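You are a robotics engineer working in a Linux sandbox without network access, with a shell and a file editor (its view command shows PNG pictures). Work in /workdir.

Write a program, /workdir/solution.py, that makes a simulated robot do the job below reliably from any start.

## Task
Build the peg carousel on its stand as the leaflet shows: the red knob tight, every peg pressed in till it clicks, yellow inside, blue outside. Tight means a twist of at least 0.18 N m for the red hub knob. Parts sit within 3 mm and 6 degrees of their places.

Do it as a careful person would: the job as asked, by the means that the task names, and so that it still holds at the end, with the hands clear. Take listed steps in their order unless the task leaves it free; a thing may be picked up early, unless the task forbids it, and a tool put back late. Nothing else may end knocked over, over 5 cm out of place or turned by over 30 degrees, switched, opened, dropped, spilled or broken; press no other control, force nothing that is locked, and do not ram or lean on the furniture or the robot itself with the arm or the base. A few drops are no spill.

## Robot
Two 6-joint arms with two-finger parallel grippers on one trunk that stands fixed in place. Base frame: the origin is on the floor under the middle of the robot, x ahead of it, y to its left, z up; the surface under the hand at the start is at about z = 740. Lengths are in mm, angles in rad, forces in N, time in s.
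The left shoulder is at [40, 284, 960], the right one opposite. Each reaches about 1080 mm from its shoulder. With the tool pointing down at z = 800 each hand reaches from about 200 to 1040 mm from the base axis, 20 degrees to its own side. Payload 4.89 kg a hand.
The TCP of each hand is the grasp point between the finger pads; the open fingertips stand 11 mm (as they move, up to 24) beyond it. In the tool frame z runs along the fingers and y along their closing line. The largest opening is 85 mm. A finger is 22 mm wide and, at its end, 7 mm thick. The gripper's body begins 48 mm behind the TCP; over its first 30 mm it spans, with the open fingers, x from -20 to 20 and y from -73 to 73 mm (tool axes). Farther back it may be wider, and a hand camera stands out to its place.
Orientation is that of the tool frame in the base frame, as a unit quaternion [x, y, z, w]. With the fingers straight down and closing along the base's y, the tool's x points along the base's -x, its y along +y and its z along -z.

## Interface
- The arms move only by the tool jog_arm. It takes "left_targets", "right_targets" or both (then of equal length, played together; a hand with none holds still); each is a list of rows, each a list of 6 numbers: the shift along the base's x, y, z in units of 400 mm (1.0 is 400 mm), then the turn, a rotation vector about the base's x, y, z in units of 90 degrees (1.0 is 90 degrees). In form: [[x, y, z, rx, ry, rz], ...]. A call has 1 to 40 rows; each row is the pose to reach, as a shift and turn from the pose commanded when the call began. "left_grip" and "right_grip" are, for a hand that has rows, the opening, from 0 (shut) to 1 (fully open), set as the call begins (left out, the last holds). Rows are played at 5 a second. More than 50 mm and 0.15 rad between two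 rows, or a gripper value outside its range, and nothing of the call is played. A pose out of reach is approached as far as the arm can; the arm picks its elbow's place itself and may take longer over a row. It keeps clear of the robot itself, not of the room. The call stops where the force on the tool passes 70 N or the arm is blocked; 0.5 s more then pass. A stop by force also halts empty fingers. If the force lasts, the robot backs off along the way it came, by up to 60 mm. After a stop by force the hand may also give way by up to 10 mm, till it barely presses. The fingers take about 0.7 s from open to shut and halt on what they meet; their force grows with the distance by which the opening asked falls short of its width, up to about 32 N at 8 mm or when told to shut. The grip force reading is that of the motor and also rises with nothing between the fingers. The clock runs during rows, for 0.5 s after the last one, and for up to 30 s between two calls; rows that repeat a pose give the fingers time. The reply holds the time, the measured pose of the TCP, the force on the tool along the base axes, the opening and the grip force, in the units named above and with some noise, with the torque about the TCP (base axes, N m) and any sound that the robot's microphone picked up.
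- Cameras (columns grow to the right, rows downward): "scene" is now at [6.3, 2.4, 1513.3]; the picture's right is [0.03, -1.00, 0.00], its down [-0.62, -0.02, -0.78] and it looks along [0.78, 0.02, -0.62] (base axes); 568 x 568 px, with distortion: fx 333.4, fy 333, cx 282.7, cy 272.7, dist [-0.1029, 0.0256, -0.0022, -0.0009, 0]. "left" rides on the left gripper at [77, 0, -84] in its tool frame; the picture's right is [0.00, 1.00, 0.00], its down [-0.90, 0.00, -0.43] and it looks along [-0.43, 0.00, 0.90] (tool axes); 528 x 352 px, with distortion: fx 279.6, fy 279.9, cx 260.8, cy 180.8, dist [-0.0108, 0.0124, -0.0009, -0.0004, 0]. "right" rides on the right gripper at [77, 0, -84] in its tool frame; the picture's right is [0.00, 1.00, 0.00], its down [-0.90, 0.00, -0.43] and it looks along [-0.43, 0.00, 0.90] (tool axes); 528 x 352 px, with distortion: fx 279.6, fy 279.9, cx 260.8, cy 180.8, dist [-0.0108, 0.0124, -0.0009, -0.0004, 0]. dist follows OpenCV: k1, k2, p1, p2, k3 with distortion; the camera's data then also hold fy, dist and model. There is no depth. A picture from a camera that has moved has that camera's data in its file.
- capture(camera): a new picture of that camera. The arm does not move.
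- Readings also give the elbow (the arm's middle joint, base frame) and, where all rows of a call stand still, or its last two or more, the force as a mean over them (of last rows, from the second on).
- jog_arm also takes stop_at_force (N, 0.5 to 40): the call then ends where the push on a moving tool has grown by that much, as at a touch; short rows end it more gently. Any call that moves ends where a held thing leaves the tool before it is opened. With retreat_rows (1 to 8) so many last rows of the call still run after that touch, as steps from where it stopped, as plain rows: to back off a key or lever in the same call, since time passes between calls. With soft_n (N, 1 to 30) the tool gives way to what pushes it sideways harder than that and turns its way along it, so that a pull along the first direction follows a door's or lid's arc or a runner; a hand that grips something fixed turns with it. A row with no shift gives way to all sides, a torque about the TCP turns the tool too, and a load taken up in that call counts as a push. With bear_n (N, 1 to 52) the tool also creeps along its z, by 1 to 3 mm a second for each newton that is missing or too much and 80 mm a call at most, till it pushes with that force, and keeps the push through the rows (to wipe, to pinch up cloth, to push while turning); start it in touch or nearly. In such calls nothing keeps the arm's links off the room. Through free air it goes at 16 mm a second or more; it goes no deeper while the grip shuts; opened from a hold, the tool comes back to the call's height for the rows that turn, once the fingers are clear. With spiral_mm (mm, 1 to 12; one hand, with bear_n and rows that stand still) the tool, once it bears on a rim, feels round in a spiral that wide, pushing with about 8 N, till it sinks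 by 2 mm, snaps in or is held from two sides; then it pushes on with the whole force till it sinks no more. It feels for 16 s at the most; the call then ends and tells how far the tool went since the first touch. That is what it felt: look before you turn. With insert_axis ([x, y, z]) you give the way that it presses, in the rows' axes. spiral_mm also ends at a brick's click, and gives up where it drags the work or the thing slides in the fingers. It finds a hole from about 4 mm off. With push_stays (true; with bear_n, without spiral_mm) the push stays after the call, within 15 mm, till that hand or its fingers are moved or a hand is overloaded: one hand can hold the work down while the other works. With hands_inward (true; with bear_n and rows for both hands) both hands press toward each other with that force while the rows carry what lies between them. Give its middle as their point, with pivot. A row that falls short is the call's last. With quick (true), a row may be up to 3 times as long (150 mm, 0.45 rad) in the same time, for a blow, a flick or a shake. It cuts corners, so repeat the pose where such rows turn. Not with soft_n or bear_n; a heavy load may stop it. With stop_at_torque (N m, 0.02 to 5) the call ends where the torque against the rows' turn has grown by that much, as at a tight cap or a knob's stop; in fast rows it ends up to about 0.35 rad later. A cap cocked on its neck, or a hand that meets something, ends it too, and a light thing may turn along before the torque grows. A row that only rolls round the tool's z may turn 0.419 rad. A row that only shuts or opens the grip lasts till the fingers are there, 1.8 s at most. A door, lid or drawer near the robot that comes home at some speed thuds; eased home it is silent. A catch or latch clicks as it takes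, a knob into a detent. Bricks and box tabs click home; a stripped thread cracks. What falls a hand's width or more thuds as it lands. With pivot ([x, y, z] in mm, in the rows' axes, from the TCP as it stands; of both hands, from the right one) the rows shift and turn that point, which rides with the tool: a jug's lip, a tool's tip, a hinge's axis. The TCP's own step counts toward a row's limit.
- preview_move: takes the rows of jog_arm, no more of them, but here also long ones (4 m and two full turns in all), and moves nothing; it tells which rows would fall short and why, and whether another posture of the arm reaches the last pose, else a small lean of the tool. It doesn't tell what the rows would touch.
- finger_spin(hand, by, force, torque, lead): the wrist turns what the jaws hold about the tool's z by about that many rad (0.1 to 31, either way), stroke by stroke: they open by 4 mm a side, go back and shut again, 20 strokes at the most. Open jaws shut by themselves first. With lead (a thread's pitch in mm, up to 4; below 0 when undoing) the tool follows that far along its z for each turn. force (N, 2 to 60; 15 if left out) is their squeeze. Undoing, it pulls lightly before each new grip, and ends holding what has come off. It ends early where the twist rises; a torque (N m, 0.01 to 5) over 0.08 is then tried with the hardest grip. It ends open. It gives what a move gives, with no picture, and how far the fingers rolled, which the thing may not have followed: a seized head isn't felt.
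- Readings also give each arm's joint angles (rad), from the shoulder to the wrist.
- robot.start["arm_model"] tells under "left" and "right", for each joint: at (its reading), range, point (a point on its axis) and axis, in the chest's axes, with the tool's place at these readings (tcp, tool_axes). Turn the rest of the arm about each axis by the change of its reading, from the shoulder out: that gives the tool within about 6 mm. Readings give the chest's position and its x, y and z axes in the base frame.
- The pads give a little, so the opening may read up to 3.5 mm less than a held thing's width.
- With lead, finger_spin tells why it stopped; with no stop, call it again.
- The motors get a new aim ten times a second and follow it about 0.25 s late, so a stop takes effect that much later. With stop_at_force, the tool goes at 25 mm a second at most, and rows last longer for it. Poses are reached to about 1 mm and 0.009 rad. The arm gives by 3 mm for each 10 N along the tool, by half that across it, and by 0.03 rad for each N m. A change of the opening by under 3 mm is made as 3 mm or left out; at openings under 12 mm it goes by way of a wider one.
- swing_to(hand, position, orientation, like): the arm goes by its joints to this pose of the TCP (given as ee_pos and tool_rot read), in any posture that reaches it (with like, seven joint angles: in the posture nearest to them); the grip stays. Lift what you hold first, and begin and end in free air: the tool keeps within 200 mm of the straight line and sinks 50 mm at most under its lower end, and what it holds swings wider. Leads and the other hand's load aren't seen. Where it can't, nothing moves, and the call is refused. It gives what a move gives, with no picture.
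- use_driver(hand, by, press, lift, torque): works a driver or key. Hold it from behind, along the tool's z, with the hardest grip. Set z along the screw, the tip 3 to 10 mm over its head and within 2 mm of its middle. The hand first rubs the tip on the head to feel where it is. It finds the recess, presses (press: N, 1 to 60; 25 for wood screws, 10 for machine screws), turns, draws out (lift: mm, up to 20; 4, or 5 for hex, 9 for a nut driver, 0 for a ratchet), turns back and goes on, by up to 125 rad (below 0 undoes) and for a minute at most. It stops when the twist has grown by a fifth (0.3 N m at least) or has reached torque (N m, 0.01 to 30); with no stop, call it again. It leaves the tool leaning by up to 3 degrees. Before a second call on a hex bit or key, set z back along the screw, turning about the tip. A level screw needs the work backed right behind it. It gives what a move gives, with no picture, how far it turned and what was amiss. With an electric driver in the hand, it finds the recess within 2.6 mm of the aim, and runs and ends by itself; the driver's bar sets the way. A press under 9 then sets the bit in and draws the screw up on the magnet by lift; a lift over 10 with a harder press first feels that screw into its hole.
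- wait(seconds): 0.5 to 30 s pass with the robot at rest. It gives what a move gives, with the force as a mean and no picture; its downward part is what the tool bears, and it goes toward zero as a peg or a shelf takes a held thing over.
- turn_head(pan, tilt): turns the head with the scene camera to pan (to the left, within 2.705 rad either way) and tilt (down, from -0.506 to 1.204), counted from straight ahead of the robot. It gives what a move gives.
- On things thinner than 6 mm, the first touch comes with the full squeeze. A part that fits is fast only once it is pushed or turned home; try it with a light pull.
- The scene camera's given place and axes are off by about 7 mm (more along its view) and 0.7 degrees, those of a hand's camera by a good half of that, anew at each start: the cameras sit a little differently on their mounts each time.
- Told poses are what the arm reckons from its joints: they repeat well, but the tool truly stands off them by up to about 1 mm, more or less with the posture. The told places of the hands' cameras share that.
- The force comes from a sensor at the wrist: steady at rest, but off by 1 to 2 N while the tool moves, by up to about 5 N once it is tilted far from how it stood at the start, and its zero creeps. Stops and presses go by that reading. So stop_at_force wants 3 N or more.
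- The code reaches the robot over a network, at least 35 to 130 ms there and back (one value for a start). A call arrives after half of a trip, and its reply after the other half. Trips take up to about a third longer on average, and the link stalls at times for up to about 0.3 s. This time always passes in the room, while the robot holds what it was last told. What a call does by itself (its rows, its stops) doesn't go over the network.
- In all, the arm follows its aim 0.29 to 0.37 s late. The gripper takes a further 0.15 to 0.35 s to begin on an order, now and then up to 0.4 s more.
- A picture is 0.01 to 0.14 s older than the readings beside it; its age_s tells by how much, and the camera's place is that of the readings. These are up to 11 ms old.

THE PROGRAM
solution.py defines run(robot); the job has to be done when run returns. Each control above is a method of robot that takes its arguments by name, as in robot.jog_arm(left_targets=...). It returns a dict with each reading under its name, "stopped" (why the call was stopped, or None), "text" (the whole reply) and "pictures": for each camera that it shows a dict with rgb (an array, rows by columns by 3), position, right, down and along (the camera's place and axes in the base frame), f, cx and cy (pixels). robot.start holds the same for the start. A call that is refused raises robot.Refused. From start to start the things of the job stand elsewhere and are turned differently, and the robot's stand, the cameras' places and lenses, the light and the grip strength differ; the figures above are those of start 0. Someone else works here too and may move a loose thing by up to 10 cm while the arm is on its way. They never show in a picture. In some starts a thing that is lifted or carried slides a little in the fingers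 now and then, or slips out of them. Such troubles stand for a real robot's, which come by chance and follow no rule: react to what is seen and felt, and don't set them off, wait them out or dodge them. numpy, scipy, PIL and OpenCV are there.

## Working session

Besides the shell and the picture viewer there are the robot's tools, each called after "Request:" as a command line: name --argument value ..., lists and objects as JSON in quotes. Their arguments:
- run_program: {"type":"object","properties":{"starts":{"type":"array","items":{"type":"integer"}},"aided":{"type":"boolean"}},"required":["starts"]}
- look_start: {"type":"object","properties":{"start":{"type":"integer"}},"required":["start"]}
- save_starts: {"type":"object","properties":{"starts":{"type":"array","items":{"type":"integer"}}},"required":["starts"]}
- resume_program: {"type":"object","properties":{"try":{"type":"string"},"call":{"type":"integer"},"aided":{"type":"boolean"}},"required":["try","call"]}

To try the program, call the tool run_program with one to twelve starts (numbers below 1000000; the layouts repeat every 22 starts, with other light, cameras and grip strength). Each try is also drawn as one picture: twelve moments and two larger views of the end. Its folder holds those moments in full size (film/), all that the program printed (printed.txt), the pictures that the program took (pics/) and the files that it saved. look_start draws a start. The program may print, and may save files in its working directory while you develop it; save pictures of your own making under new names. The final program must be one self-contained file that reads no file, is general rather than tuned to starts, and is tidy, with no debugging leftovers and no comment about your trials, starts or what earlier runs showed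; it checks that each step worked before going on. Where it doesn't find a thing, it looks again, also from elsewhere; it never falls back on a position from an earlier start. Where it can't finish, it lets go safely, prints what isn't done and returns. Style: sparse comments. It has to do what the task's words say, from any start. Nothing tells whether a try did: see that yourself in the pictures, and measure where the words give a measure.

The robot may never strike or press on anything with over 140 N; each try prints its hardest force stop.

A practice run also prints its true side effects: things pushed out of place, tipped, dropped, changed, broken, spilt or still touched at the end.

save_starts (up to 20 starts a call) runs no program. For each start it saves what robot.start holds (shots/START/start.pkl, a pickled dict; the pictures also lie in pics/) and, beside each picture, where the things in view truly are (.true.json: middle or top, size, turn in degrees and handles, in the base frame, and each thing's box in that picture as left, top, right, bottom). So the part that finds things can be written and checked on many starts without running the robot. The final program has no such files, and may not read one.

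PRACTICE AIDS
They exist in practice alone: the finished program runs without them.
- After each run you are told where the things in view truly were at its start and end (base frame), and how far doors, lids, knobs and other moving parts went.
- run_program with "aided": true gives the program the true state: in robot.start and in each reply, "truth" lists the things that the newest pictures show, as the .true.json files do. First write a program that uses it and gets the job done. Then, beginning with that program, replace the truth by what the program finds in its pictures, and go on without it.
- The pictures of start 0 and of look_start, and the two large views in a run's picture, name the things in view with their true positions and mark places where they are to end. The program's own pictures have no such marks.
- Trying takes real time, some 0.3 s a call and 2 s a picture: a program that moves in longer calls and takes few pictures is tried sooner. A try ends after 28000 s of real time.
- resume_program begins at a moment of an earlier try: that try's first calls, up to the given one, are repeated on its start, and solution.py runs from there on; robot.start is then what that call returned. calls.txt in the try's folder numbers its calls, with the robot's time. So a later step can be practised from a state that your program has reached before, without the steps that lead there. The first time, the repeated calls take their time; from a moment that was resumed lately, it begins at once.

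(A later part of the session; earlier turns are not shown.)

View /tmp/a.png

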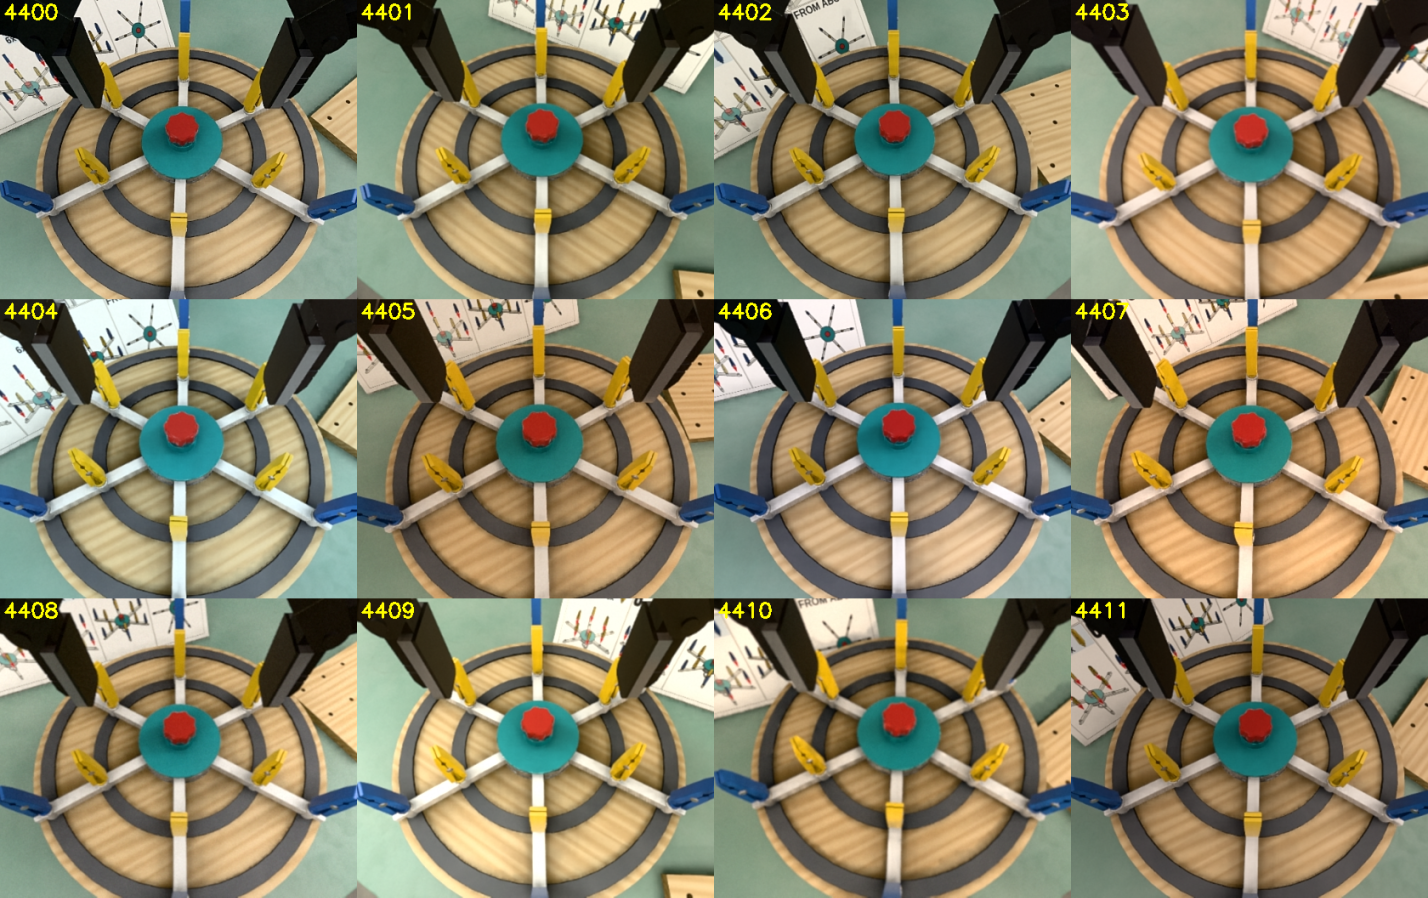

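Request:
run_program --starts '[4412,4413,4414,4415,4416,4417,4418,4419,4420,4421]'

```text
start 4412: the program ran to its end; ended at 1098 s after 546 calls; force stops 0; side effects: none; picture: runs/042_start4412/film.png
truly, at the start (base frame, mm): carousel arm middle [714.0, 370.0, 748.0], turned -94.0 degrees; carousel arm middle [780.0, 333.0, 748.0], turned -85.0 degrees; carousel arm middle [818.0, 366.0, 748.0], turned -89.0 degrees; carousel arm middle [858.0, 356.0, 748.0], turned -89.0 degrees; carousel arm middle [1007.0, 269.0, 748.0], turned -74.0 degrees; carousel arm middle [925.0, 413.0, 748.0], turned -77.0 degrees; locking disc middle [1050.0, -172.0, 748.0], turned -55.0 degrees; red hub knob middle [946.0, -287.0, 749.0], turned -87.0 degrees; yellow swivel peg middle [717.0, -169.0, 784.0], turned -71.0 degrees; yellow swivel peg middle [823.0, -298.0, 784.0], turned -71.0 degrees; yellow swivel peg middle [847.0, -180.0, 784.0], turned -71.0 degrees; yellow swivel peg middle [750.0, -268.0, 784.0], turned -71.0 degrees; yellow swivel peg middle [773.0, -150.0, 784.0], turned -71.0 degrees; yellow swivel peg middle [880.0, -279.0, 784.0], turned -71.0 degrees; blue swivel peg middle [790.0, -199.0, 784.0], turned -71.0 degrees; blue swivel peg middle [733.0, -218.0, 784.0], turned -71.0 degrees
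truly, at the end (base frame, mm): carousel arm middle [927.0, 109.0, 837.0], turned 34.0 degrees; carousel arm middle [772.0, 6.0, 837.0], turned -146.0 degrees; carousel arm middle [856.0, -35.0, 837.0], turned -86.0 degrees; carousel arm middle [768.0, 100.0, 837.0], turned 153.0 degrees; carousel arm middle [934.0, 16.0, 837.0], turned -26.0 degrees; carousel arm middle [845.0, 150.0, 837.0], turned 94.0 degrees; locking disc middle [850.0, 58.0, 853.0], turned -45.0 degrees; red hub knob middle [850.0, 58.0, 870.0], turned -112.0 degrees; yellow swivel peg middle [844.0, 152.0, 873.0], turned -87.0 degrees; yellow swivel peg middle [856.0, -37.0, 873.0], turned 93.0 degrees; yellow swivel peg middle [766.0, 101.0, 873.0], turned -27.0 degrees; yellow swivel peg middle [929.0, 110.0, 873.0], turned 33.0 degrees; yellow swivel peg middle [771.0, 5.0, 873.0], turned 33.0 degrees; yellow swivel peg middle [935.0, 15.0, 873.0], turned -27.0 degrees; blue swivel peg middle [713.0, 129.0, 873.0], turned -26.0 degrees; blue swivel peg middle [841.0, 212.0, 873.0], turned -86.0 degrees
Setback: the white arm is not where it was.
The carousel is built.

start 4413: the program ran to its end; ended at 1032 s after 526 calls; force stops 0; side effects: none; picture: runs/042_start4413/film.png
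truly, at the start (base frame, mm): carousel arm middle [650.0, 433.0, 748.0], turned -97.0 degrees; carousel arm middle [707.0, 433.0, 748.0], turned -79.0 degrees; carousel arm middle [760.0, 359.0, 748.0], turned -82.0 degrees; carousel arm middle [800.0, 470.0, 748.0], turned -93.0 degrees; carousel arm middle [855.0, 446.0, 748.0], turned -79.0 degrees; carousel arm middle [902.0, 449.0, 748.0], turned -79.0 degrees; locking disc middle [963.0, -131.0, 748.0], turned -74.0 degrees; red hub knob middle [1077.0, -151.0, 749.0], turned -86.0 degrees; yellow swivel peg middle [722.0, -105.0, 784.0], turned -76.0 degrees; yellow swivel peg middle [819.0, -241.0, 784.0], turned -76.0 degrees; yellow swivel peg middle [851.0, -125.0, 784.0], turned -76.0 degrees; yellow swivel peg middle [748.0, -205.0, 784.0], turned -76.0 degrees; yellow swivel peg middle [780.0, -90.0, 784.0], turned -76.0 degrees; yellow swivel peg middle [877.0, -226.0, 784.0], turned -76.0 degrees; blue swivel peg middle [793.0, -140.0, 784.0], turned -76.0 degrees; blue swivel peg middle [735.0, -155.0, 784.0], turned -76.0 degrees
truly, at the end (base frame, mm): carousel arm middle [738.0, 151.0, 837.0], turned 159.0 degrees; carousel arm middle [911.0, 83.0, 837.0], turned -22.0 degrees; carousel arm middle [897.0, 175.0, 837.0], turned 38.0 degrees; carousel arm middle [751.0, 59.0, 837.0], turned -141.0 degrees; carousel arm middle [810.0, 209.0, 837.0], turned 99.0 degrees; carousel arm middle [839.0, 25.0, 837.0], turned -81.0 degrees; locking disc middle [825.0, 118.0, 853.0], turned -63.0 degrees; red hub knob middle [824.0, 117.0, 870.0], turned -56.0 degrees; yellow swivel peg middle [810.0, 211.0, 873.0], turned -81.0 degrees; yellow swivel peg middle [913.0, 82.0, 873.0], turned -22.0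 degrees; yellow swivel peg middle [749.0, 58.0, 873.0], turned 38.0 degrees; yellow swivel peg middle [839.0, 23.0, 873.0], turned 98.0 degrees; yellow swivel peg middle [736.0, 151.0, 873.0], turned -22.0 degrees; yellow swivel peg middle [898.0, 176.0, 873.0], turned 39.0 degrees; blue swivel peg middle [680.0, 173.0, 873.0], turned -21.0 degrees; blue swivel peg middle [801.0, 270.0, 873.0], turned -81.0 degrees
The carousel is built.

start 4414: the program ran to its end; ended at 952 s after 520 calls; force stops 0; side effects: none; picture: runs/042_start4414/film.png
truly, at the start (base frame, mm): carousel arm middle [680.0, 94.0, 748.0], turned -103.0 degrees; carousel arm middle [815.0, 125.0, 748.0], turned -94.0 degrees; carousel arm middle [862.0, 124.0, 748.0], turned -100.0 degrees; carousel arm middle [930.0, 185.0, 748.0], turned -99.0 degrees; carousel arm middle [961.0, 124.0, 748.0], turned -99.0 degrees; carousel arm middle [1042.0, 146.0, 748.0], turned -100.0 degrees; locking disc middle [905.0, -426.0, 748.0], turned -68.0 degrees; red hub knob middle [788.0, -527.0, 749.0], turned -86.0 degrees; yellow swivel peg middle [643.0, -286.0, 784.0], turned -114.0 degrees; yellow swivel peg middle [634.0, -453.0, 784.0], turned -114.0 degrees; yellow swivel peg middle [731.0, -383.0, 784.0], turned -114.0 degrees; yellow swivel peg middle [600.0, -380.0, 784.0], turned -114.0 degrees; yellow swivel peg middle [698.0, -310.0, 784.0], turned -114.0 degrees; yellow swivel peg middle [688.0, -477.0, 784.0], turned -114.0 degrees; blue swivel peg middle [676.0, -358.0, 784.0], turned -114.0 degrees; blue swivel peg middle [622.0, -333.0, 784.0], turned -114.0 degrees
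truly, at the end (base frame, mm): carousel arm middle [903.0, -216.0, 837.0], turned -42.0 degrees; carousel arm middle [764.0, -92.0, 837.0], turned 139.0 degrees; carousel arm middle [745.0, -183.0, 837.0], turned -161.0 degrees; carousel arm middle [852.0, -63.0, 837.0], turned 79.0 degrees; carousel arm middle [922.0, -124.0, 837.0], turned 19.0 degrees; carousel arm middle [814.0, -245.0, 837.0], turned -102.0 degrees; locking disc middle [833.0, -154.0, 853.0], turned -45.0 degrees; red hub knob middle [833.0, -154.0, 870.0], turned -86.0 degrees; yellow swivel peg middle [762.0, -91.0, 873.0], turned 138.0 degrees; yellow swivel peg middle [904.0, -217.0, 873.0], turned 139.0 degrees; yellow swivel peg middle [852.0, -61.0, 873.0], turned -102.0 degrees; yellow swivel peg middle [813.0, -247.0, 873.0], turned -102.0 degrees; yellow swivel peg middle [744.0, -184.0, 873.0], turned -162.0 degrees; yellow swivel peg middle [924.0, -124.0, 873.0], turned -161.0 degrees; blue swivel peg middle [717.0, -51.0, 874.0], turned 139.0 degrees; blue swivel peg middle [801.0, -306.0, 873.0], turned -101.0 degrees
Setback: the white arm has slipped out.
The carousel is built.

start 4415: the program ran to its end; ended at 972 s after 549 calls; force stops 0; side effects: none; picture: runs/042_start4415/film.png
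truly, at the start (base frame, mm): carousel arm middle [710.0, 215.0, 748.0], turned -114.0 degrees; carousel arm middle [786.0, 323.0, 748.0], turned -95.0 degrees; carousel arm middle [833.0, 266.0, 748.0], turned -94.0 degrees; carousel arm middle [874.0, 273.0, 748.0], turned -91.0 degrees; carousel arm middle [923.0, 272.0, 748.0], turned -88.0 degrees; carousel arm middle [1029.0, 267.0, 748.0], turned -67.0 degrees; locking disc middle [977.0, -215.0, 748.0], turned -66.0 degrees; red hub knob middle [1010.0, -348.0, 749.0], turned -93.0 degrees; yellow swivel peg middle [747.0, -272.0, 784.0], turned -122.0 degrees; yellow swivel peg middle [714.0, -436.0, 784.0], turned -122.0 degrees; yellow swivel peg middle [820.0, -380.0, 784.0], turned -122.0 degrees; yellow swivel peg middle [691.0, -360.0, 784.0], turned -122.0 degrees; yellow swivel peg middle [798.0, -304.0, 784.0], turned -122.0 degrees; yellow swivel peg middle [765.0, -468.0, 784.0], turned -122.0 degrees; blue swivel peg middle [770.0, -348.0, 784.0], turned -122.0 degrees; blue swivel peg middle [719.0, -316.0, 784.0], turned -122.0 degrees
truly, at the end (base frame, mm): carousel arm middle [756.0, 15.0, 837.0], turned 149.0 degrees; carousel arm middle [833.0, -126.0, 837.0], turned -91.0 degrees; carousel arm middle [916.0, 12.0, 837.0], turned 29.0 degrees; carousel arm middle [753.0, -78.0, 837.0], turned -151.0 degrees; carousel arm middle [838.0, 60.0, 837.0], turned 88.0 degrees; carousel arm middle [915.0, -81.0, 837.0], turned -31.0 degrees; locking disc middle [834.0, -33.0, 853.0], turned -44.0 degrees; red hub knob middle [835.0, -33.0, 870.0], turned -115.0 degrees; yellow swivel peg middle [752.0, -79.0, 873.0], turned -152.0 degrees; yellow swivel peg middle [838.0, 62.0, 873.0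], turned -91.0 degrees; yellow swivel peg middle [918.0, 13.0, 873.0], turned -151.0 degrees; yellow swivel peg middle [833.0, -128.0, 873.0], turned -91.0 degrees; yellow swivel peg middle [754.0, 16.0, 873.0], turned 148.0 degrees; yellow swivel peg middle [916.0, -82.0, 873.0], turned 148.0 degrees; blue swivel peg middle [840.0, 122.0, 873.0], turned -92.0 degrees; blue swivel peg middle [832.0, -188.0, 873.0], turned -91.0 degrees
The carousel is built.

start 4416: the program ran to its end; ended at 1043 s after 578 calls; force stops 0; side effects: none; picture: runs/042_start4416/film.png
truly, at the start (base frame, mm): carousel arm middle [711.0, -73.0, 748.0], turned -112.0 degrees; carousel arm middle [756.0, -182.0, 748.0], turned -97.0 degrees; carousel arm middle [862.0, -148.0, 748.0], turned -119.0 degrees; carousel arm middle [903.0, -166.0, 748.0], turned -124.0 degrees; carousel arm middle [944.0, -181.0, 748.0], turned -124.0 degrees; carousel arm middle [937.0, -289.0, 748.0], turned -113.0 degrees; locking disc middle [704.0, -711.0, 748.0], turned -119.0 degrees; red hub knob middle [598.0, -755.0, 749.0], turned -110.0 degrees; yellow swivel peg middle [517.0, -504.0, 784.0], turned -135.0 degrees; yellow swivel peg middle [450.0, -657.0, 784.0], turned -135.0 degrees; yellow swivel peg middle [566.0, -626.0, 784.0], turned -135.0 degrees; yellow swivel peg middle [444.0, -578.0, 784.0], turned -135.0 degrees; yellow swivel peg middle [559.0, -546.0, 784.0], turned -135.0 degrees; yellow swivel peg middle [492.0, -700.0, 784.0], turned -135.0 degrees; blue swivel peg middle [523.0, -583.0, 784.0], turned -135.0 degrees; blue swivel peg middle [480.0, -541.0, 784.0], turned -135.0 degrees
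truly, at the end (base frame, mm): carousel arm middle [755.0, -341.0, 837.0], turned 61.0 degrees; carousel arm middle [802.0, -421.0, 837.0], turned 1.0 degrees; carousel arm middle [756.0, -502.0, 837.0], turned -59.0 degrees; carousel arm middle [663.0, -341.0, 837.0], turned 120.0 degrees; carousel arm middle [616.0, -421.0, 837.0], turned 180.0 degrees; carousel arm middle [662.0, -502.0, 837.0], turned -120.0 degrees; locking disc middle [709.0, -422.0, 853.0], turned -87.0 degrees; red hub knob middle [709.0, -422.0, 870.0], turned -105.0 degrees; yellow swivel peg middle [614.0, -421.0, 873.0], turned 179.0 degrees; yellow swivel peg middle [756.0, -339.0, 873.0], turned 58.0 degrees; yellow swivel peg middle [757.0, -504.0, 873.0], turned 120.0 degrees; yellow swivel peg middle [661.0, -503.0, 873.0], turned -120.0 degrees; yellow swivel peg middle [804.0, -421.0, 873.0], turned 180.0 degrees; yellow swivel peg middle [662.0, -339.0, 873.0], turned -61.0 degrees; blue swivel peg middle [554.0, -420.0, 873.0], turned 180.0 degrees; blue swivel peg middle [787.0, -556.0, 873.0], turned 120.0 degrees
Setback: the white arm has slipped out.
Setback: the white arm has slipped out.
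The carousel is built.

start 4417: the program ran to its end; ended at 1103 s after 567 calls; force stops 0; side effects: none; picture: runs/042_start4417/film.png
truly, at the start (base frame, mm): carousel arm middle [722.0, 167.0, 748.0], turned -111.0 degrees; carousel arm middle [820.0, 168.0, 748.0], turned -95.0 degrees; carousel arm middle [859.0, 124.0, 748.0], turned -102.0 degrees; carousel arm middle [924.0, 147.0, 748.0], turned -103.0 degrees; carousel arm middle [955.0, 124.0, 748.0], turned -102.0 degrees; carousel arm middle [1010.0, -13.0, 748.0], turned -86.0 degrees; locking disc middle [888.0, -406.0, 748.0], turned -71.0 degrees; red hub knob middle [863.0, -524.0, 749.0], turned -78.0 degrees; yellow swivel peg middle [622.0, -383.0, 784.0], turned -107.0 degrees; yellow swivel peg middle [632.0, -550.0, 784.0], turned -107.0 degrees; yellow swivel peg middle [721.0, -469.0, 784.0], turned -107.0 degrees; yellow swivel peg middle [591.0, -482.0, 784.0], turned -107.0 degrees; yellow swivel peg middle [679.0, -401.0, 784.0], turned -107.0 degrees; yellow swivel peg middle [690.0, -568.0, 784.0], turned -107.0 degrees; blue swivel peg middle [663.0, -451.0, 784.0], turned -107.0 degrees; blue swivel peg middle [606.0, -433.0, 784.0], turned -107.0 degrees
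truly, at the end (base frame, mm): carousel arm middle [907.0, -131.0, 837.0], turned 19.0 degrees; carousel arm middle [749.0, -99.0, 837.0], turned 139.0 degrees; carousel arm middle [730.0, -190.0, 837.0], turned -162.0 degrees; carousel arm middle [838.0, -69.0, 837.0], turned 78.0 degrees; carousel arm middle [889.0, -222.0, 837.0], turned -41.0 degrees; carousel arm middle [800.0, -251.0, 837.0], turned -101.0 degrees; locking disc middle [819.0, -161.0, 853.0], turned -48.0 degrees; red hub knob middle [819.0, -161.0, 870.0], turned -63.0 degrees; yellow swivel peg middle [747.0, -97.0, 873.0], turned 139.0 degrees; yellow swivel peg middle [890.0, -223.0, 873.0], turned -42.0 degrees; yellow swivel peg middle [909.0, -130.0, 873.0], turned -162.0 degrees; yellow swivel peg middle [729.0, -191.0, 873.0], turned 18.0 degrees; yellow swivel peg middle [800.0, -253.0, 873.0], turned -102.0 degrees; yellow swivel peg middle [839.0, -67.0, 873.0], turned -102.0 degrees; blue swivel peg middle [788.0, -312.0, 873.0], turned -102.0 degrees; blue swivel peg middle [965.0, -111.0, 873.0], turned -162.0 degrees
Setback: the yellow peg has slipped out.
The carousel is built.

start 4418: the program ran to its end; ended at 1071 s after 580 calls; force stops 0; side effects: none; picture: runs/042_start4418/film.png
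truly, at the start (base frame, mm): carousel arm middle [746.0, 215.0, 748.0], turned -62.0 degrees; carousel arm middle [830.0, 246.0, 748.0], turned -98.0 degrees; carousel arm middle [872.0, 240.0, 748.0], turned -94.0 degrees; carousel arm middle [919.0, 270.0, 748.0], turned -97.0 degrees; carousel arm middle [1042.0, 165.0, 748.0], turned -85.0 degrees; carousel arm middle [971.0, 209.0, 748.0], turned -96.0 degrees; locking disc middle [945.0, -270.0, 748.0], turned -81.0 degrees; red hub knob middle [919.0, -415.0, 749.0], turned -134.0 degrees; yellow swivel peg middle [726.0, -256.0, 784.0], turned -117.0 degrees; yellow swivel peg middle [709.0, -422.0, 784.0], turned -117.0 degrees; yellow swivel peg middle [809.0, -356.0, 784.0], turned -117.0 degrees; yellow swivel peg middle [679.0, -349.0, 784.0], turned -117.0 degrees; yellow swivel peg middle [779.0, -283.0, 784.0], turned -117.0 degrees; yellow swivel peg middle [762.0, -449.0, 784.0], turned -117.0 degrees; blue swivel peg middle [756.0, -329.0, 784.0], turned -117.0 degrees; blue swivel peg middle [702.0, -302.0, 784.0], turned -117.0 degrees
truly, at the end (base frame, mm): carousel arm middle [773.0, -21.0, 837.0], turned 143.0 degrees; carousel arm middle [762.0, -114.0, 837.0], turned -156.0 degrees; carousel arm middle [858.0, 15.0, 837.0], turned 84.0 degrees; carousel arm middle [836.0, -170.0, 837.0], turned -97.0 degrees; carousel arm middle [932.0, -40.0, 837.0], turned 24.0 degrees; carousel arm middle [921.0, -133.0, 837.0], turned -37.0 degrees; locking disc middle [847.0, -77.0, 853.0], turned -37.0 degrees; red hub knob middle [847.0, -77.0, 870.0], turned -120.0 degrees; yellow swivel peg middle [760.0, -115.0, 873.0], turned -157.0 degrees; yellow swivel peg middle [858.0, 17.0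, 873.0], turned -97.0 degrees; yellow swivel peg middle [836.0, -172.0, 873.0], turned -97.0 degrees; yellow swivel peg middle [923.0, -134.0, 873.0], turned 143.0 degrees; yellow swivel peg middle [772.0, -20.0, 873.0], turned 143.0 degrees; yellow swivel peg middle [934.0, -39.0, 873.0], turned -156.0 degrees; blue swivel peg middle [829.0, -231.0, 873.0], turned -96.0 degrees; blue swivel peg middle [724.0, 16.0, 873.0], turned 143.0 degrees
Setback: the white arm is not where it was.
Setback: the white arm has slipped out.
Setback: the white arm has slipped out.
The carousel is built.

start 4419: the program ran to its end; ended at 984 s after 518 calls; force stops 0; side effects: none; picture: runs/042_start4419/film.png
truly, at the start (base frame, mm): carousel arm middle [629.0, 302.0, 748.0], turned -113.0 degrees; carousel arm middle [738.0, 251.0, 748.0], turned -86.0 degrees; carousel arm middle [784.0, 319.0, 748.0], turned -89.0 degrees; carousel arm middle [832.0, 332.0, 748.0], turned -91.0 degrees; carousel arm middle [873.0, 349.0, 748.0], turned -86.0 degrees; carousel arm middle [929.0, 375.0, 748.0], turned -97.0 degrees; locking disc middle [1001.0, -198.0, 748.0], turned -101.0 degrees; red hub knob middle [1054.0, -312.0, 749.0], turned -78.0 degrees; yellow swivel peg middle [700.0, -238.0, 784.0], turned -82.0 degrees; yellow swivel peg middle [782.0, -383.0, 784.0], turned -82.0 degrees; yellow swivel peg middle [826.0, -272.0, 784.0], turned -82.0 degrees; yellow swivel peg middle [715.0, -341.0, 784.0], turned -82.0 degrees; yellow swivel peg middle [759.0, -229.0, 784.0], turned -82.0 degrees; yellow swivel peg middle [841.0, -375.0, 784.0], turned -82.0 degrees; blue swivel peg middle [767.0, -281.0, 784.0], turned -82.0 degrees;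 blue swivel peg middle [707.0, -289.0, 784.0], turned -82.0 degrees
truly, at the end (base frame, mm): carousel arm middle [735.0, 79.0, 837.0], turned 154.0 degrees; carousel arm middle [896.0, 90.0, 837.0], turned 34.0 degrees; carousel arm middle [813.0, 131.0, 837.0], turned 94.0 degrees; carousel arm middle [741.0, -13.0, 837.0], turned -146.0 degrees; carousel arm middle [825.0, -55.0, 837.0], turned -85.0 degrees; carousel arm middle [902.0, -3.0, 837.0], turned -26.0 degrees; locking disc middle [819.0, 38.0, 853.0], turned -90.0 degrees; red hub knob middle [819.0, 38.0, 870.0], turned -49.0 degrees; yellow swivel peg middle [812.0, 133.0, 873.0], turned -86.0 degrees; yellow swivel peg middle [740.0, -14.0, 873.0], turned 33.0 degrees; yellow swivel peg middle [825.0, -57.0, 873.0], turned 93.0 degrees; yellow swivel peg middle [897.0, 91.0, 873.0], turned 34.0 degrees; yellow swivel peg middle [734.0, 80.0, 873.0], turned -27.0 degrees; yellow swivel peg middle [903.0, -4.0, 873.0], turned -27.0 degrees; blue swivel peg middle [830.0, -117.0, 873.0], turned 94.0 degrees; blue swivel peg middle [808.0, 193.0, 873.0], turned -86.0 degrees
The carousel is built.

start 4420: the program ran to its end; ended at 1079 s after 537 calls; force stops 0; side effects: none; picture: runs/042_start4420/film.png
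truly, at the start (base frame, mm): carousel arm middle [634.0, 462.0, 748.0], turned -70.0 degrees; carousel arm middle [582.0, 339.0, 748.0], turned -56.0 degrees; carousel arm middle [716.0, 479.0, 748.0], turned -82.0 degrees; carousel arm middle [765.0, 546.0, 748.0], turned -77.0 degrees; carousel arm middle [825.0, 470.0, 748.0], turned -75.0 degrees; carousel arm middle [913.0, 458.0, 748.0], turned -53.0 degrees; locking disc middle [1041.0, -16.0, 748.0], turned -70.0 degrees; red hub knob middle [1073.0, -98.0, 749.0], turned -52.0 degrees; yellow swivel peg middle [797.0, -19.0, 784.0], turned -84.0 degrees; yellow swivel peg middle [873.0, -167.0, 784.0], turned -84.0 degrees; yellow swivel peg middle [922.0, -58.0, 784.0], turned -84.0 degrees; yellow swivel peg middle [808.0, -122.0, 784.0], turned -84.0 degrees; yellow swivel peg middle [857.0, -12.0, 784.0], turned -84.0 degrees; yellow swivel peg middle [932.0, -161.0, 784.0], turned -84.0 degrees; blue swivel peg middle [862.0, -64.0, 784.0], turned -84.0 degrees; blue swivel peg middle [802.0, -70.0, 784.0], turned -84.0 degrees
truly, at the end (base frame, mm): carousel arm middle [835.0, 105.0, 837.0], turned -75.0 degrees; carousel arm middle [901.0, 169.0, 837.0], turned -16.0 degrees; carousel arm middle [723.0, 221.0, 837.0], turned 164.0 degrees; carousel arm middle [746.0, 130.0, 837.0], turned -136.0 degrees; carousel arm middle [789.0, 285.0, 837.0], turned 105.0 degrees; carousel arm middle [878.0, 259.0, 837.0], turned 44.0 degrees; locking disc middle [811.0, 194.0, 853.0], turned -13.0 degrees; red hub knob middle [812.0, 195.0, 870.0], turned -143.0 degrees; yellow swivel peg middle [721.0, 221.0, 873.0], turned -17.0 degrees; yellow swivel peg middle [835.0, 103.0, 873.0], turned -76.0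 degrees; yellow swivel peg middle [880.0, 261.0, 873.0], turned 44.0 degrees; yellow swivel peg middle [903.0, 169.0, 873.0], turned -16.0 degrees; yellow swivel peg middle [744.0, 129.0, 873.0], turned -136.0 degrees; yellow swivel peg middle [788.0, 287.0, 873.0], turned -76.0 degrees; blue swivel peg middle [701.0, 87.0, 873.0], turned -136.0 degrees; blue swivel peg middle [663.0, 238.0, 873.0], turned -15.0 degrees
The carousel is built.

start 4421: the program ran to its end; ended at 942 s after 519 calls; force stops 0; side effects: none; picture: runs/042_start4421/film.png
truly, at the start (base frame, mm): carousel arm middle [669.0, 262.0, 748.0], turned -72.0 degrees; carousel arm middle [784.0, 312.0, 748.0], turned -92.0 degrees; carousel arm middle [837.0, 206.0, 748.0], turned -81.0 degrees; carousel arm middle [888.0, 292.0, 748.0], turned -93.0 degrees; carousel arm middle [931.0, 229.0, 748.0], turned -95.0 degrees; carousel arm middle [1063.0, 263.0, 748.0], turned -118.0 degrees; locking disc middle [963.0, -235.0, 748.0], turned -97.0 degrees; red hub knob middle [984.0, -420.0, 749.0], turned -60.0 degrees; yellow swivel peg middle [749.0, -271.0, 784.0], turned -124.0 degrees; yellow swivel peg middle [712.0, -434.0, 784.0], turned -124.0 degrees; yellow swivel peg middle [819.0, -381.0, 784.0], turned -124.0 degrees; yellow swivel peg middle [691.0, -357.0, 784.0], turned -124.0 degrees; yellow swivel peg middle [799.0, -305.0, 784.0], turned -124.0 degrees; yellow swivel peg middle [761.0, -468.0, 784.0], turned -124.0 degrees; blue swivel peg middle [770.0, -348.0, 784.0], turned -124.0 degrees; blue swivel peg middle [720.0, -314.0, 784.0], turned -124.0 degrees
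truly, at the end (base frame, mm): carousel arm middle [847.0, 60.0, 837.0], turned 89.0 degrees; carousel arm middle [766.0, 16.0, 837.0], turned 149.0 degrees; carousel arm middle [763.0, -76.0, 837.0], turned -151.0 degrees; carousel arm middle [926.0, 12.0, 837.0], turned 29.0 degrees; carousel arm middle [924.0, -82.0, 837.0], turned -32.0 degrees; carousel arm middle [842.0, -125.0, 837.0], turned -90.0 degrees; locking disc middle [844.0, -32.0, 853.0], turned -75.0 degrees; red hub knob middle [844.0, -32.0, 870.0], turned -53.0 degrees; yellow swivel peg middle [761.0, -77.0, 873.0], turned -153.0 degrees; yellow swivel peg middle [925.0, -83.0, 873.0], turned 149.0 degrees; yellow swivel peg middle [842.0, -127.0, 873.0], turned -92.0 degrees; yellow swivel peg middle [764.0, 17.0, 873.0], turned 148.0 degrees; yellow swivel peg middle [928.0, 13.0, 874.0], turned -151.0 degrees; yellow swivel peg middle [847.0, 62.0, 873.0], turned -91.0 degrees; blue swivel peg middle [708.0, -106.0, 873.0], turned -151.0 degrees; blue swivel peg middle [713.0, 49.0, 873.0], turned 148.0 degrees
The carousel is built.
```

```bash
cd /workdir && ls runs/042_start4414/film; ls runs/042_start4414/pics | tail -8; cat dev/ends.py; grep -n "def spot_stand" -A14 src/40_spot.py
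```

```text
00_0s.png
01_24s.png
02_69s.png
03_98s.png
04_131s.png
05_190s.png
06_235s.png
07_325s.png
08_489s.png
09_639s.png
10_875s.png
11_952s.png
545_right.json
545_right.png
564_right.json
564_right.png
566_right.json
566_right.png
568_right.json
568_right.png
import sys,glob,cv2,numpy as np
ims=[]
for d in sorted(glob.glob(f'/workdir/runs/{sys.argv[1]}_*'),key=lambda d:int(d.split('start')[1])):
    F=sorted(glob.glob(d+'/pics/*t.png'),key=lambda f:int(f.split('/')[-1].split('_')[0])); im=cv2.imread(F[-2])[::-1,::-1][:,54:474].copy()
    cv2.putText(im,d.split('start')[1],(4,22),0,0.8,(0,255,255),2); ims.append(im)
while len(ims)%4: ims.append(ims[0]*0)
cv2.imwrite('/tmp/a.png',cv2.resize(np.vstack([np.hstack(ims[i:i+4]) for i in range(0,len(ims),4)]),None,fx=.85,fy=.85,interpolation=cv2.INTER_AREA))
16:def spot_stand(views):
17-    """The place that looks most like two dark rings on wood, and how much."""
18-    cell, score = 4.0, 0.0
19-    grid = level_grid((700, 0), 900, cell, TABLE + STAND_HEIGHT)
20-    for view in views:
21-        rgb, seen = view.sample(view.rgb, grid)
22-        wood = (seen * ramp((rgb[..., 0] - rgb[..., 2]) / (rgb.max(-1) + 30), 0, 0.3)).astype(np.float32)
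23-        score = score + cv2.filter2D(wood, -1, ring_kernel(cell, (55, 83), (106, 143)))
24-        score = score - cv2.filter2D(wood, -1, ring_kernel(cell, (0, 35), (89, 101), (149, 161)))
25-    best = np.unravel_index(score.argmax(), score.shape)
26-    return grid[best], score[best]
27-
28-
29-def peaks(score, least, apart):
30-    """Indices of the local maxima, the highest first."""
```

View /workdir/runs/042_start4414/film.png

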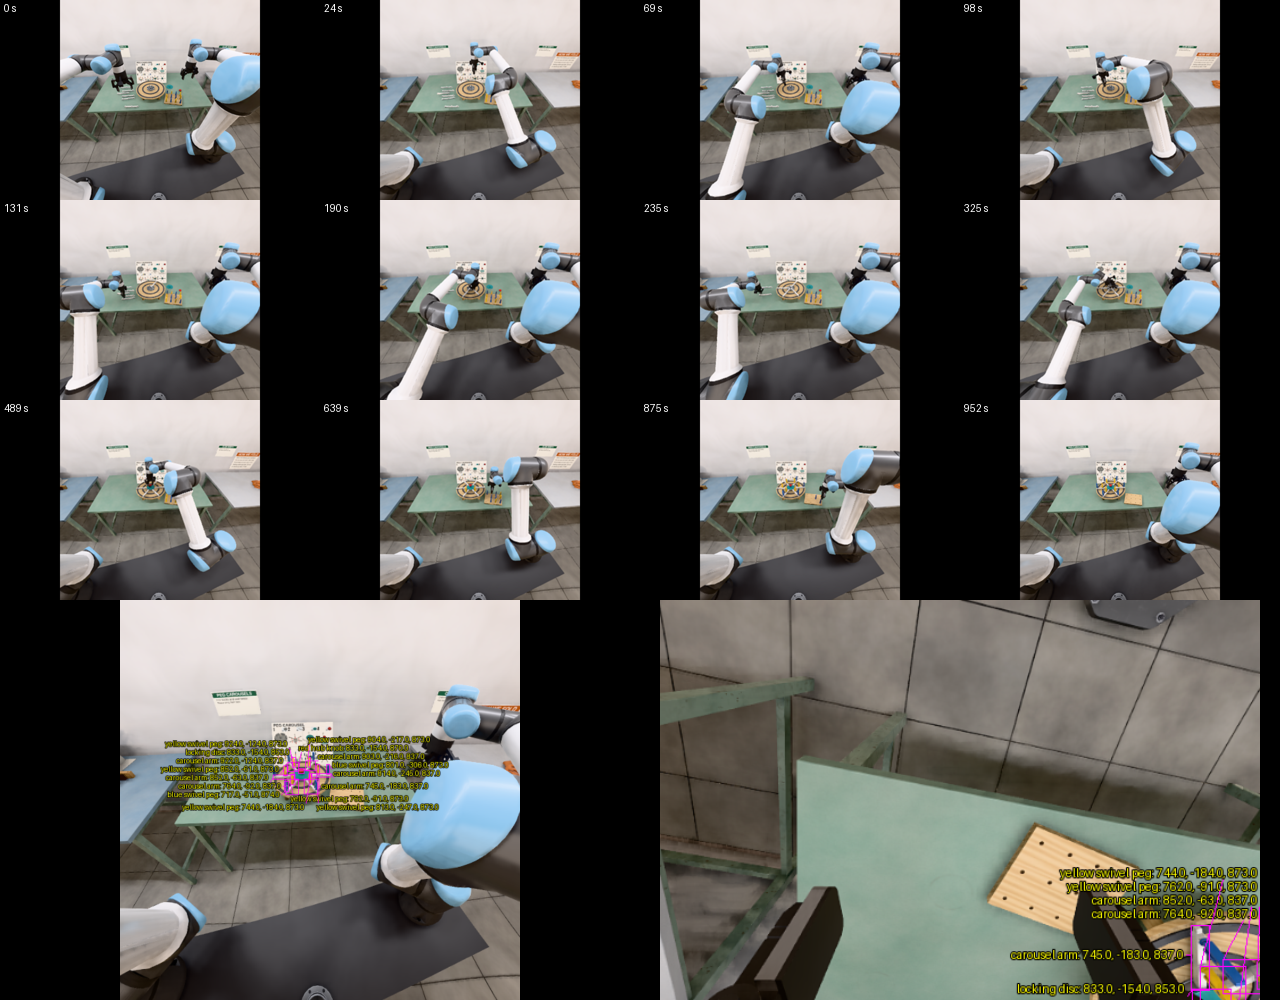

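```bash
cd /workdir && cat > /tmp/e2.py <<'EOF'
import sys,glob,cv2,numpy as np
for run,out in (('041','/tmp/a.png'),('042','/tmp/b.png')):
    ims=[]
    for d in sorted(glob.glob(f'/workdir/runs/{run}_*')):
        F=sorted(glob.glob(d+'/pics/*t.png'),key=lambda f:int(f.split('/')[-1].split('_')[0]))
        for k in (-3,-1):
            im=cv2.imread(F[k])[::-1,::-1][:,24:504].copy(); cv2.putText(im,d.split('start')[1],(4,26),0,0.9,(0,255,255),2); ims.append(im)
    while len(ims)%4: ims.append(ims[0]*0)
    cv2.imwrite(out,cv2.resize(np.vstack([np.hstack(ims[i:i+4]) for i in range(0,len(ims),4)]),None,fx=.72,fy=.72,interpolation=cv2.INTER_AREA))
EOF
python3 /tmp/e2.py
```

```text
(no output)
```

View /tmp/a.png

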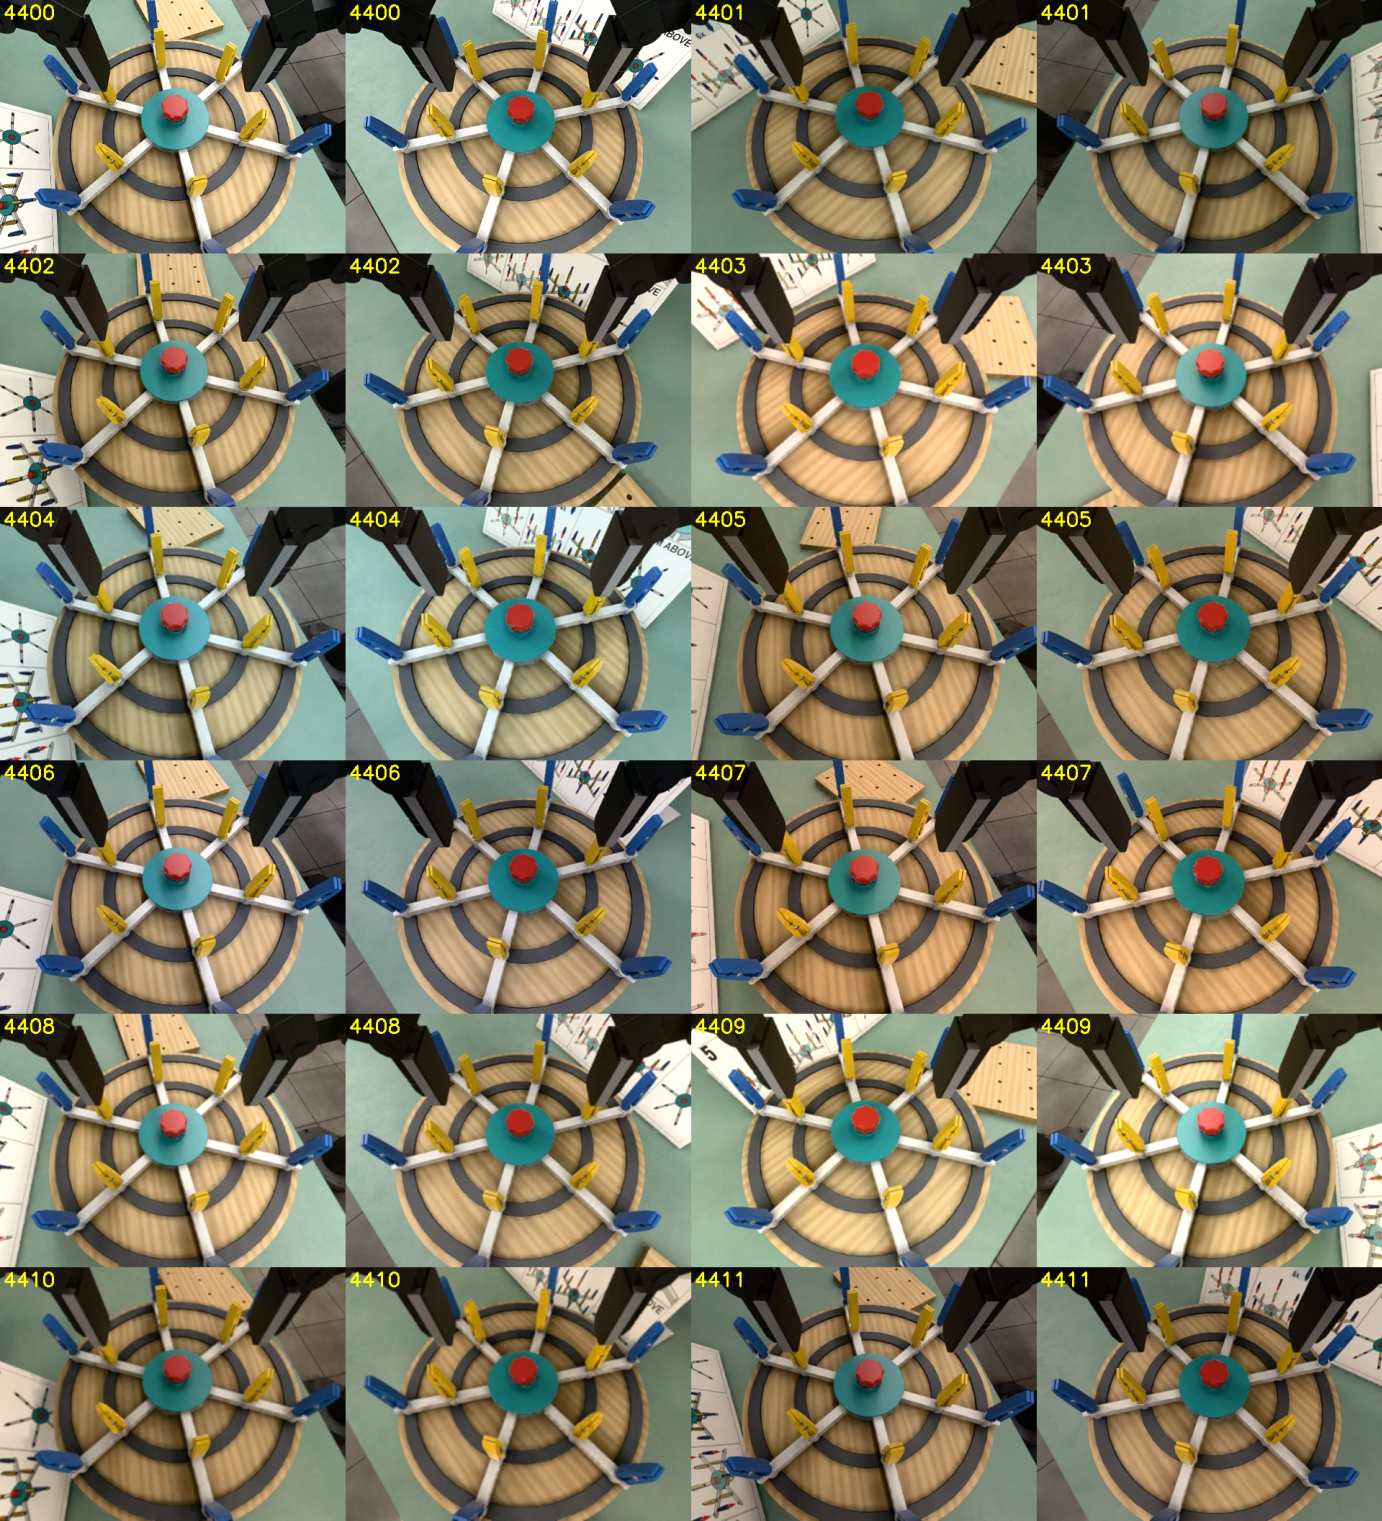

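View /tmp/b.png

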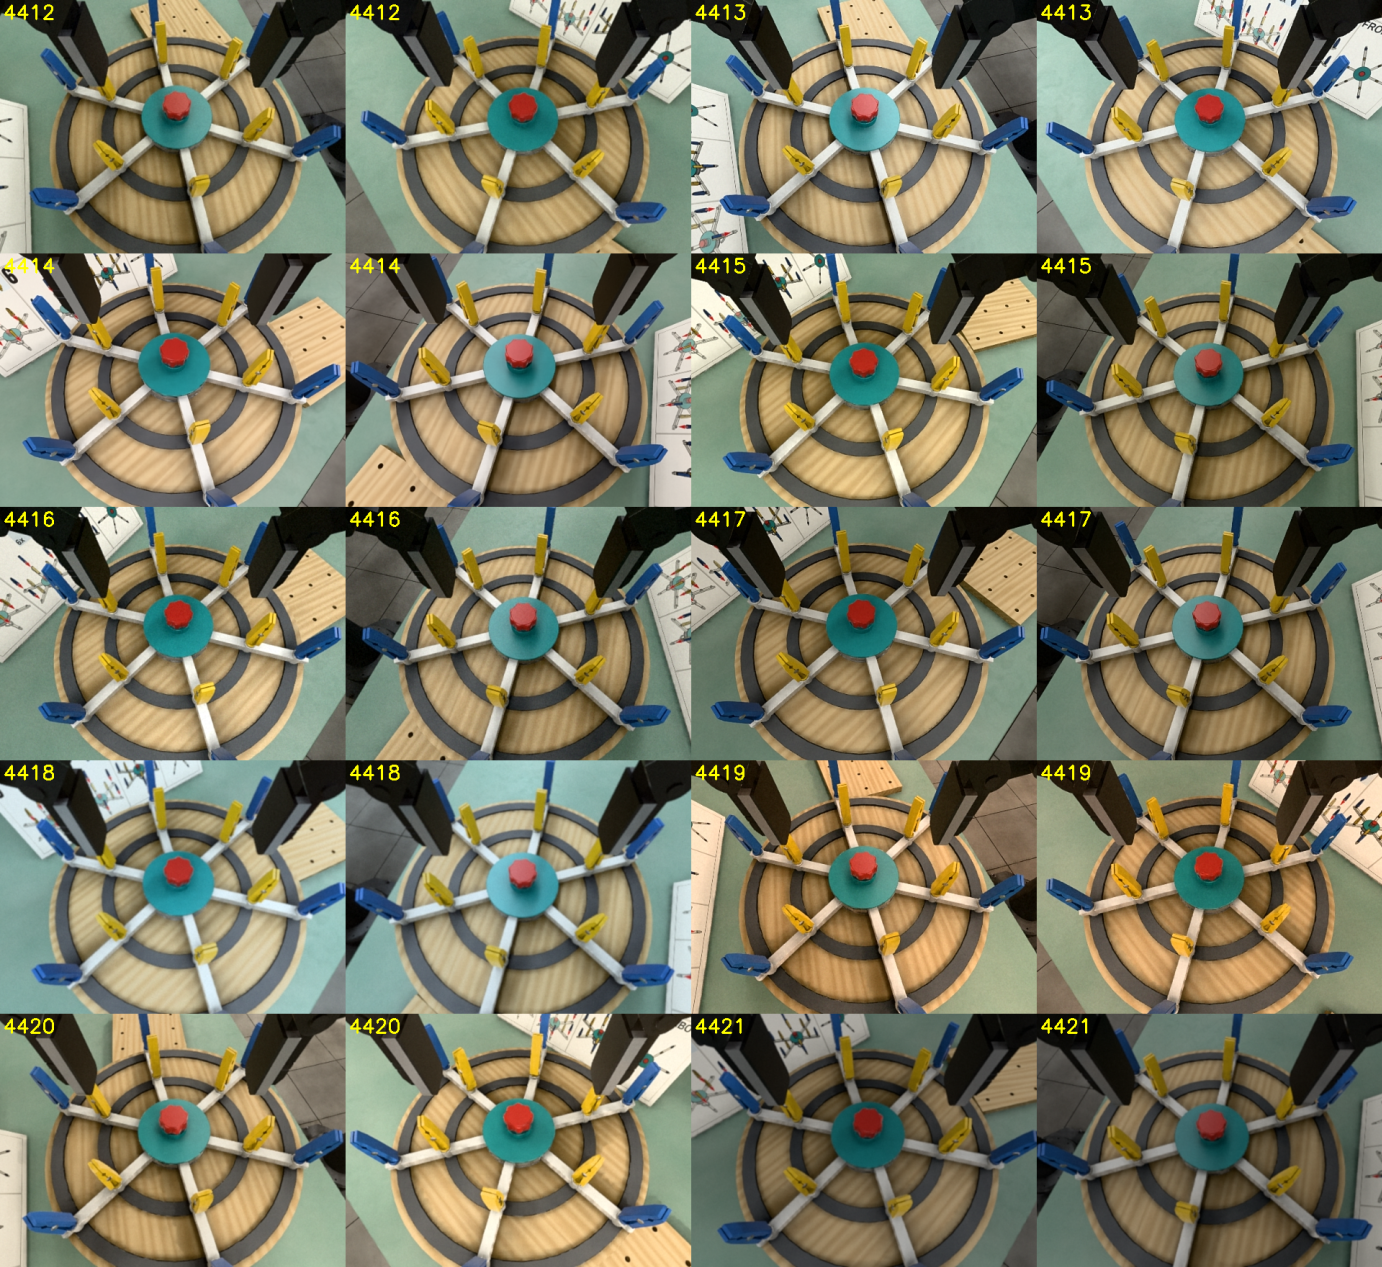

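```bash
cd /workdir && cmp solution.py runs/042_start4421/solution.py && cmp solution.py runs/041_start4400/solution.py && echo same; grep -nE "open\(|pickle|truth|np\.load|imwrite|imread|sleep|print\(" solution.py; grep -nE "^\s*#|  # " solution.py; sed -n 1,16p solution.py; cat runs/04[12]_*/printed.txt | sort | uniq -c; grep -l "slipped" runs/04[12]_*/printed.txt | wc -l; grep -l "not where" runs/04[12]_*/printed.txt | wc -l
```

```text
same
1734:                print(f"Setback: {latest}.")
1938:    print(f"Not done: {'; '.join(faults)}." if faults else "The carousel is built.")
19:# The stand's frame lies on top of its two rings, with x through the hub's far right pin.
266:# The ways in which each part can rest on a level top; the first is upright.
497:# What shows of an upright part, where that is not its whole body.
767:            # Rows count from the commanded pose, which the measured one scatters about while the tool is unloaded.
1034:# The upturned disc is pinched by its rim with one finger below, which levers it in line with the fingers.
1037:# How a fallen part is put down to bring it nearer to upright. An arm let go past its balance tips on by itself.
1348:# How far above its seat a part meets its pin, post or hole, and how far once it has gone on or in.
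1743:            # What lies on top goes first, and so do pegs that the growing carousel would hem in.
1829:                # It binds before it is home: ease it off, and turn it on again.
"""Builds the peg carousel: arms, locking disc, knob, yellow pegs, blue pegs.

Lengths are in mm and angles in rad. Poses are 4 x 4 matrices in the base frame.
"""
import itertools
from collections import namedtuple
from contextlib import suppress
from functools import cache, cached_property

import cv2
import numpy as np
from scipy.optimize import least_squares
from scipy.spatial.transform import Rotation

DEG = np.pi / 180
UP = np.array([0.0, 0.0, 1.0])
      1 Setback: the blue peg has slipped out.
      6 Setback: the white arm has slipped out.
      7 Setback: the white arm is not where it was.
      2 Setback: the yellow peg has slipped out.
     22 The carousel is built.
7
7
```

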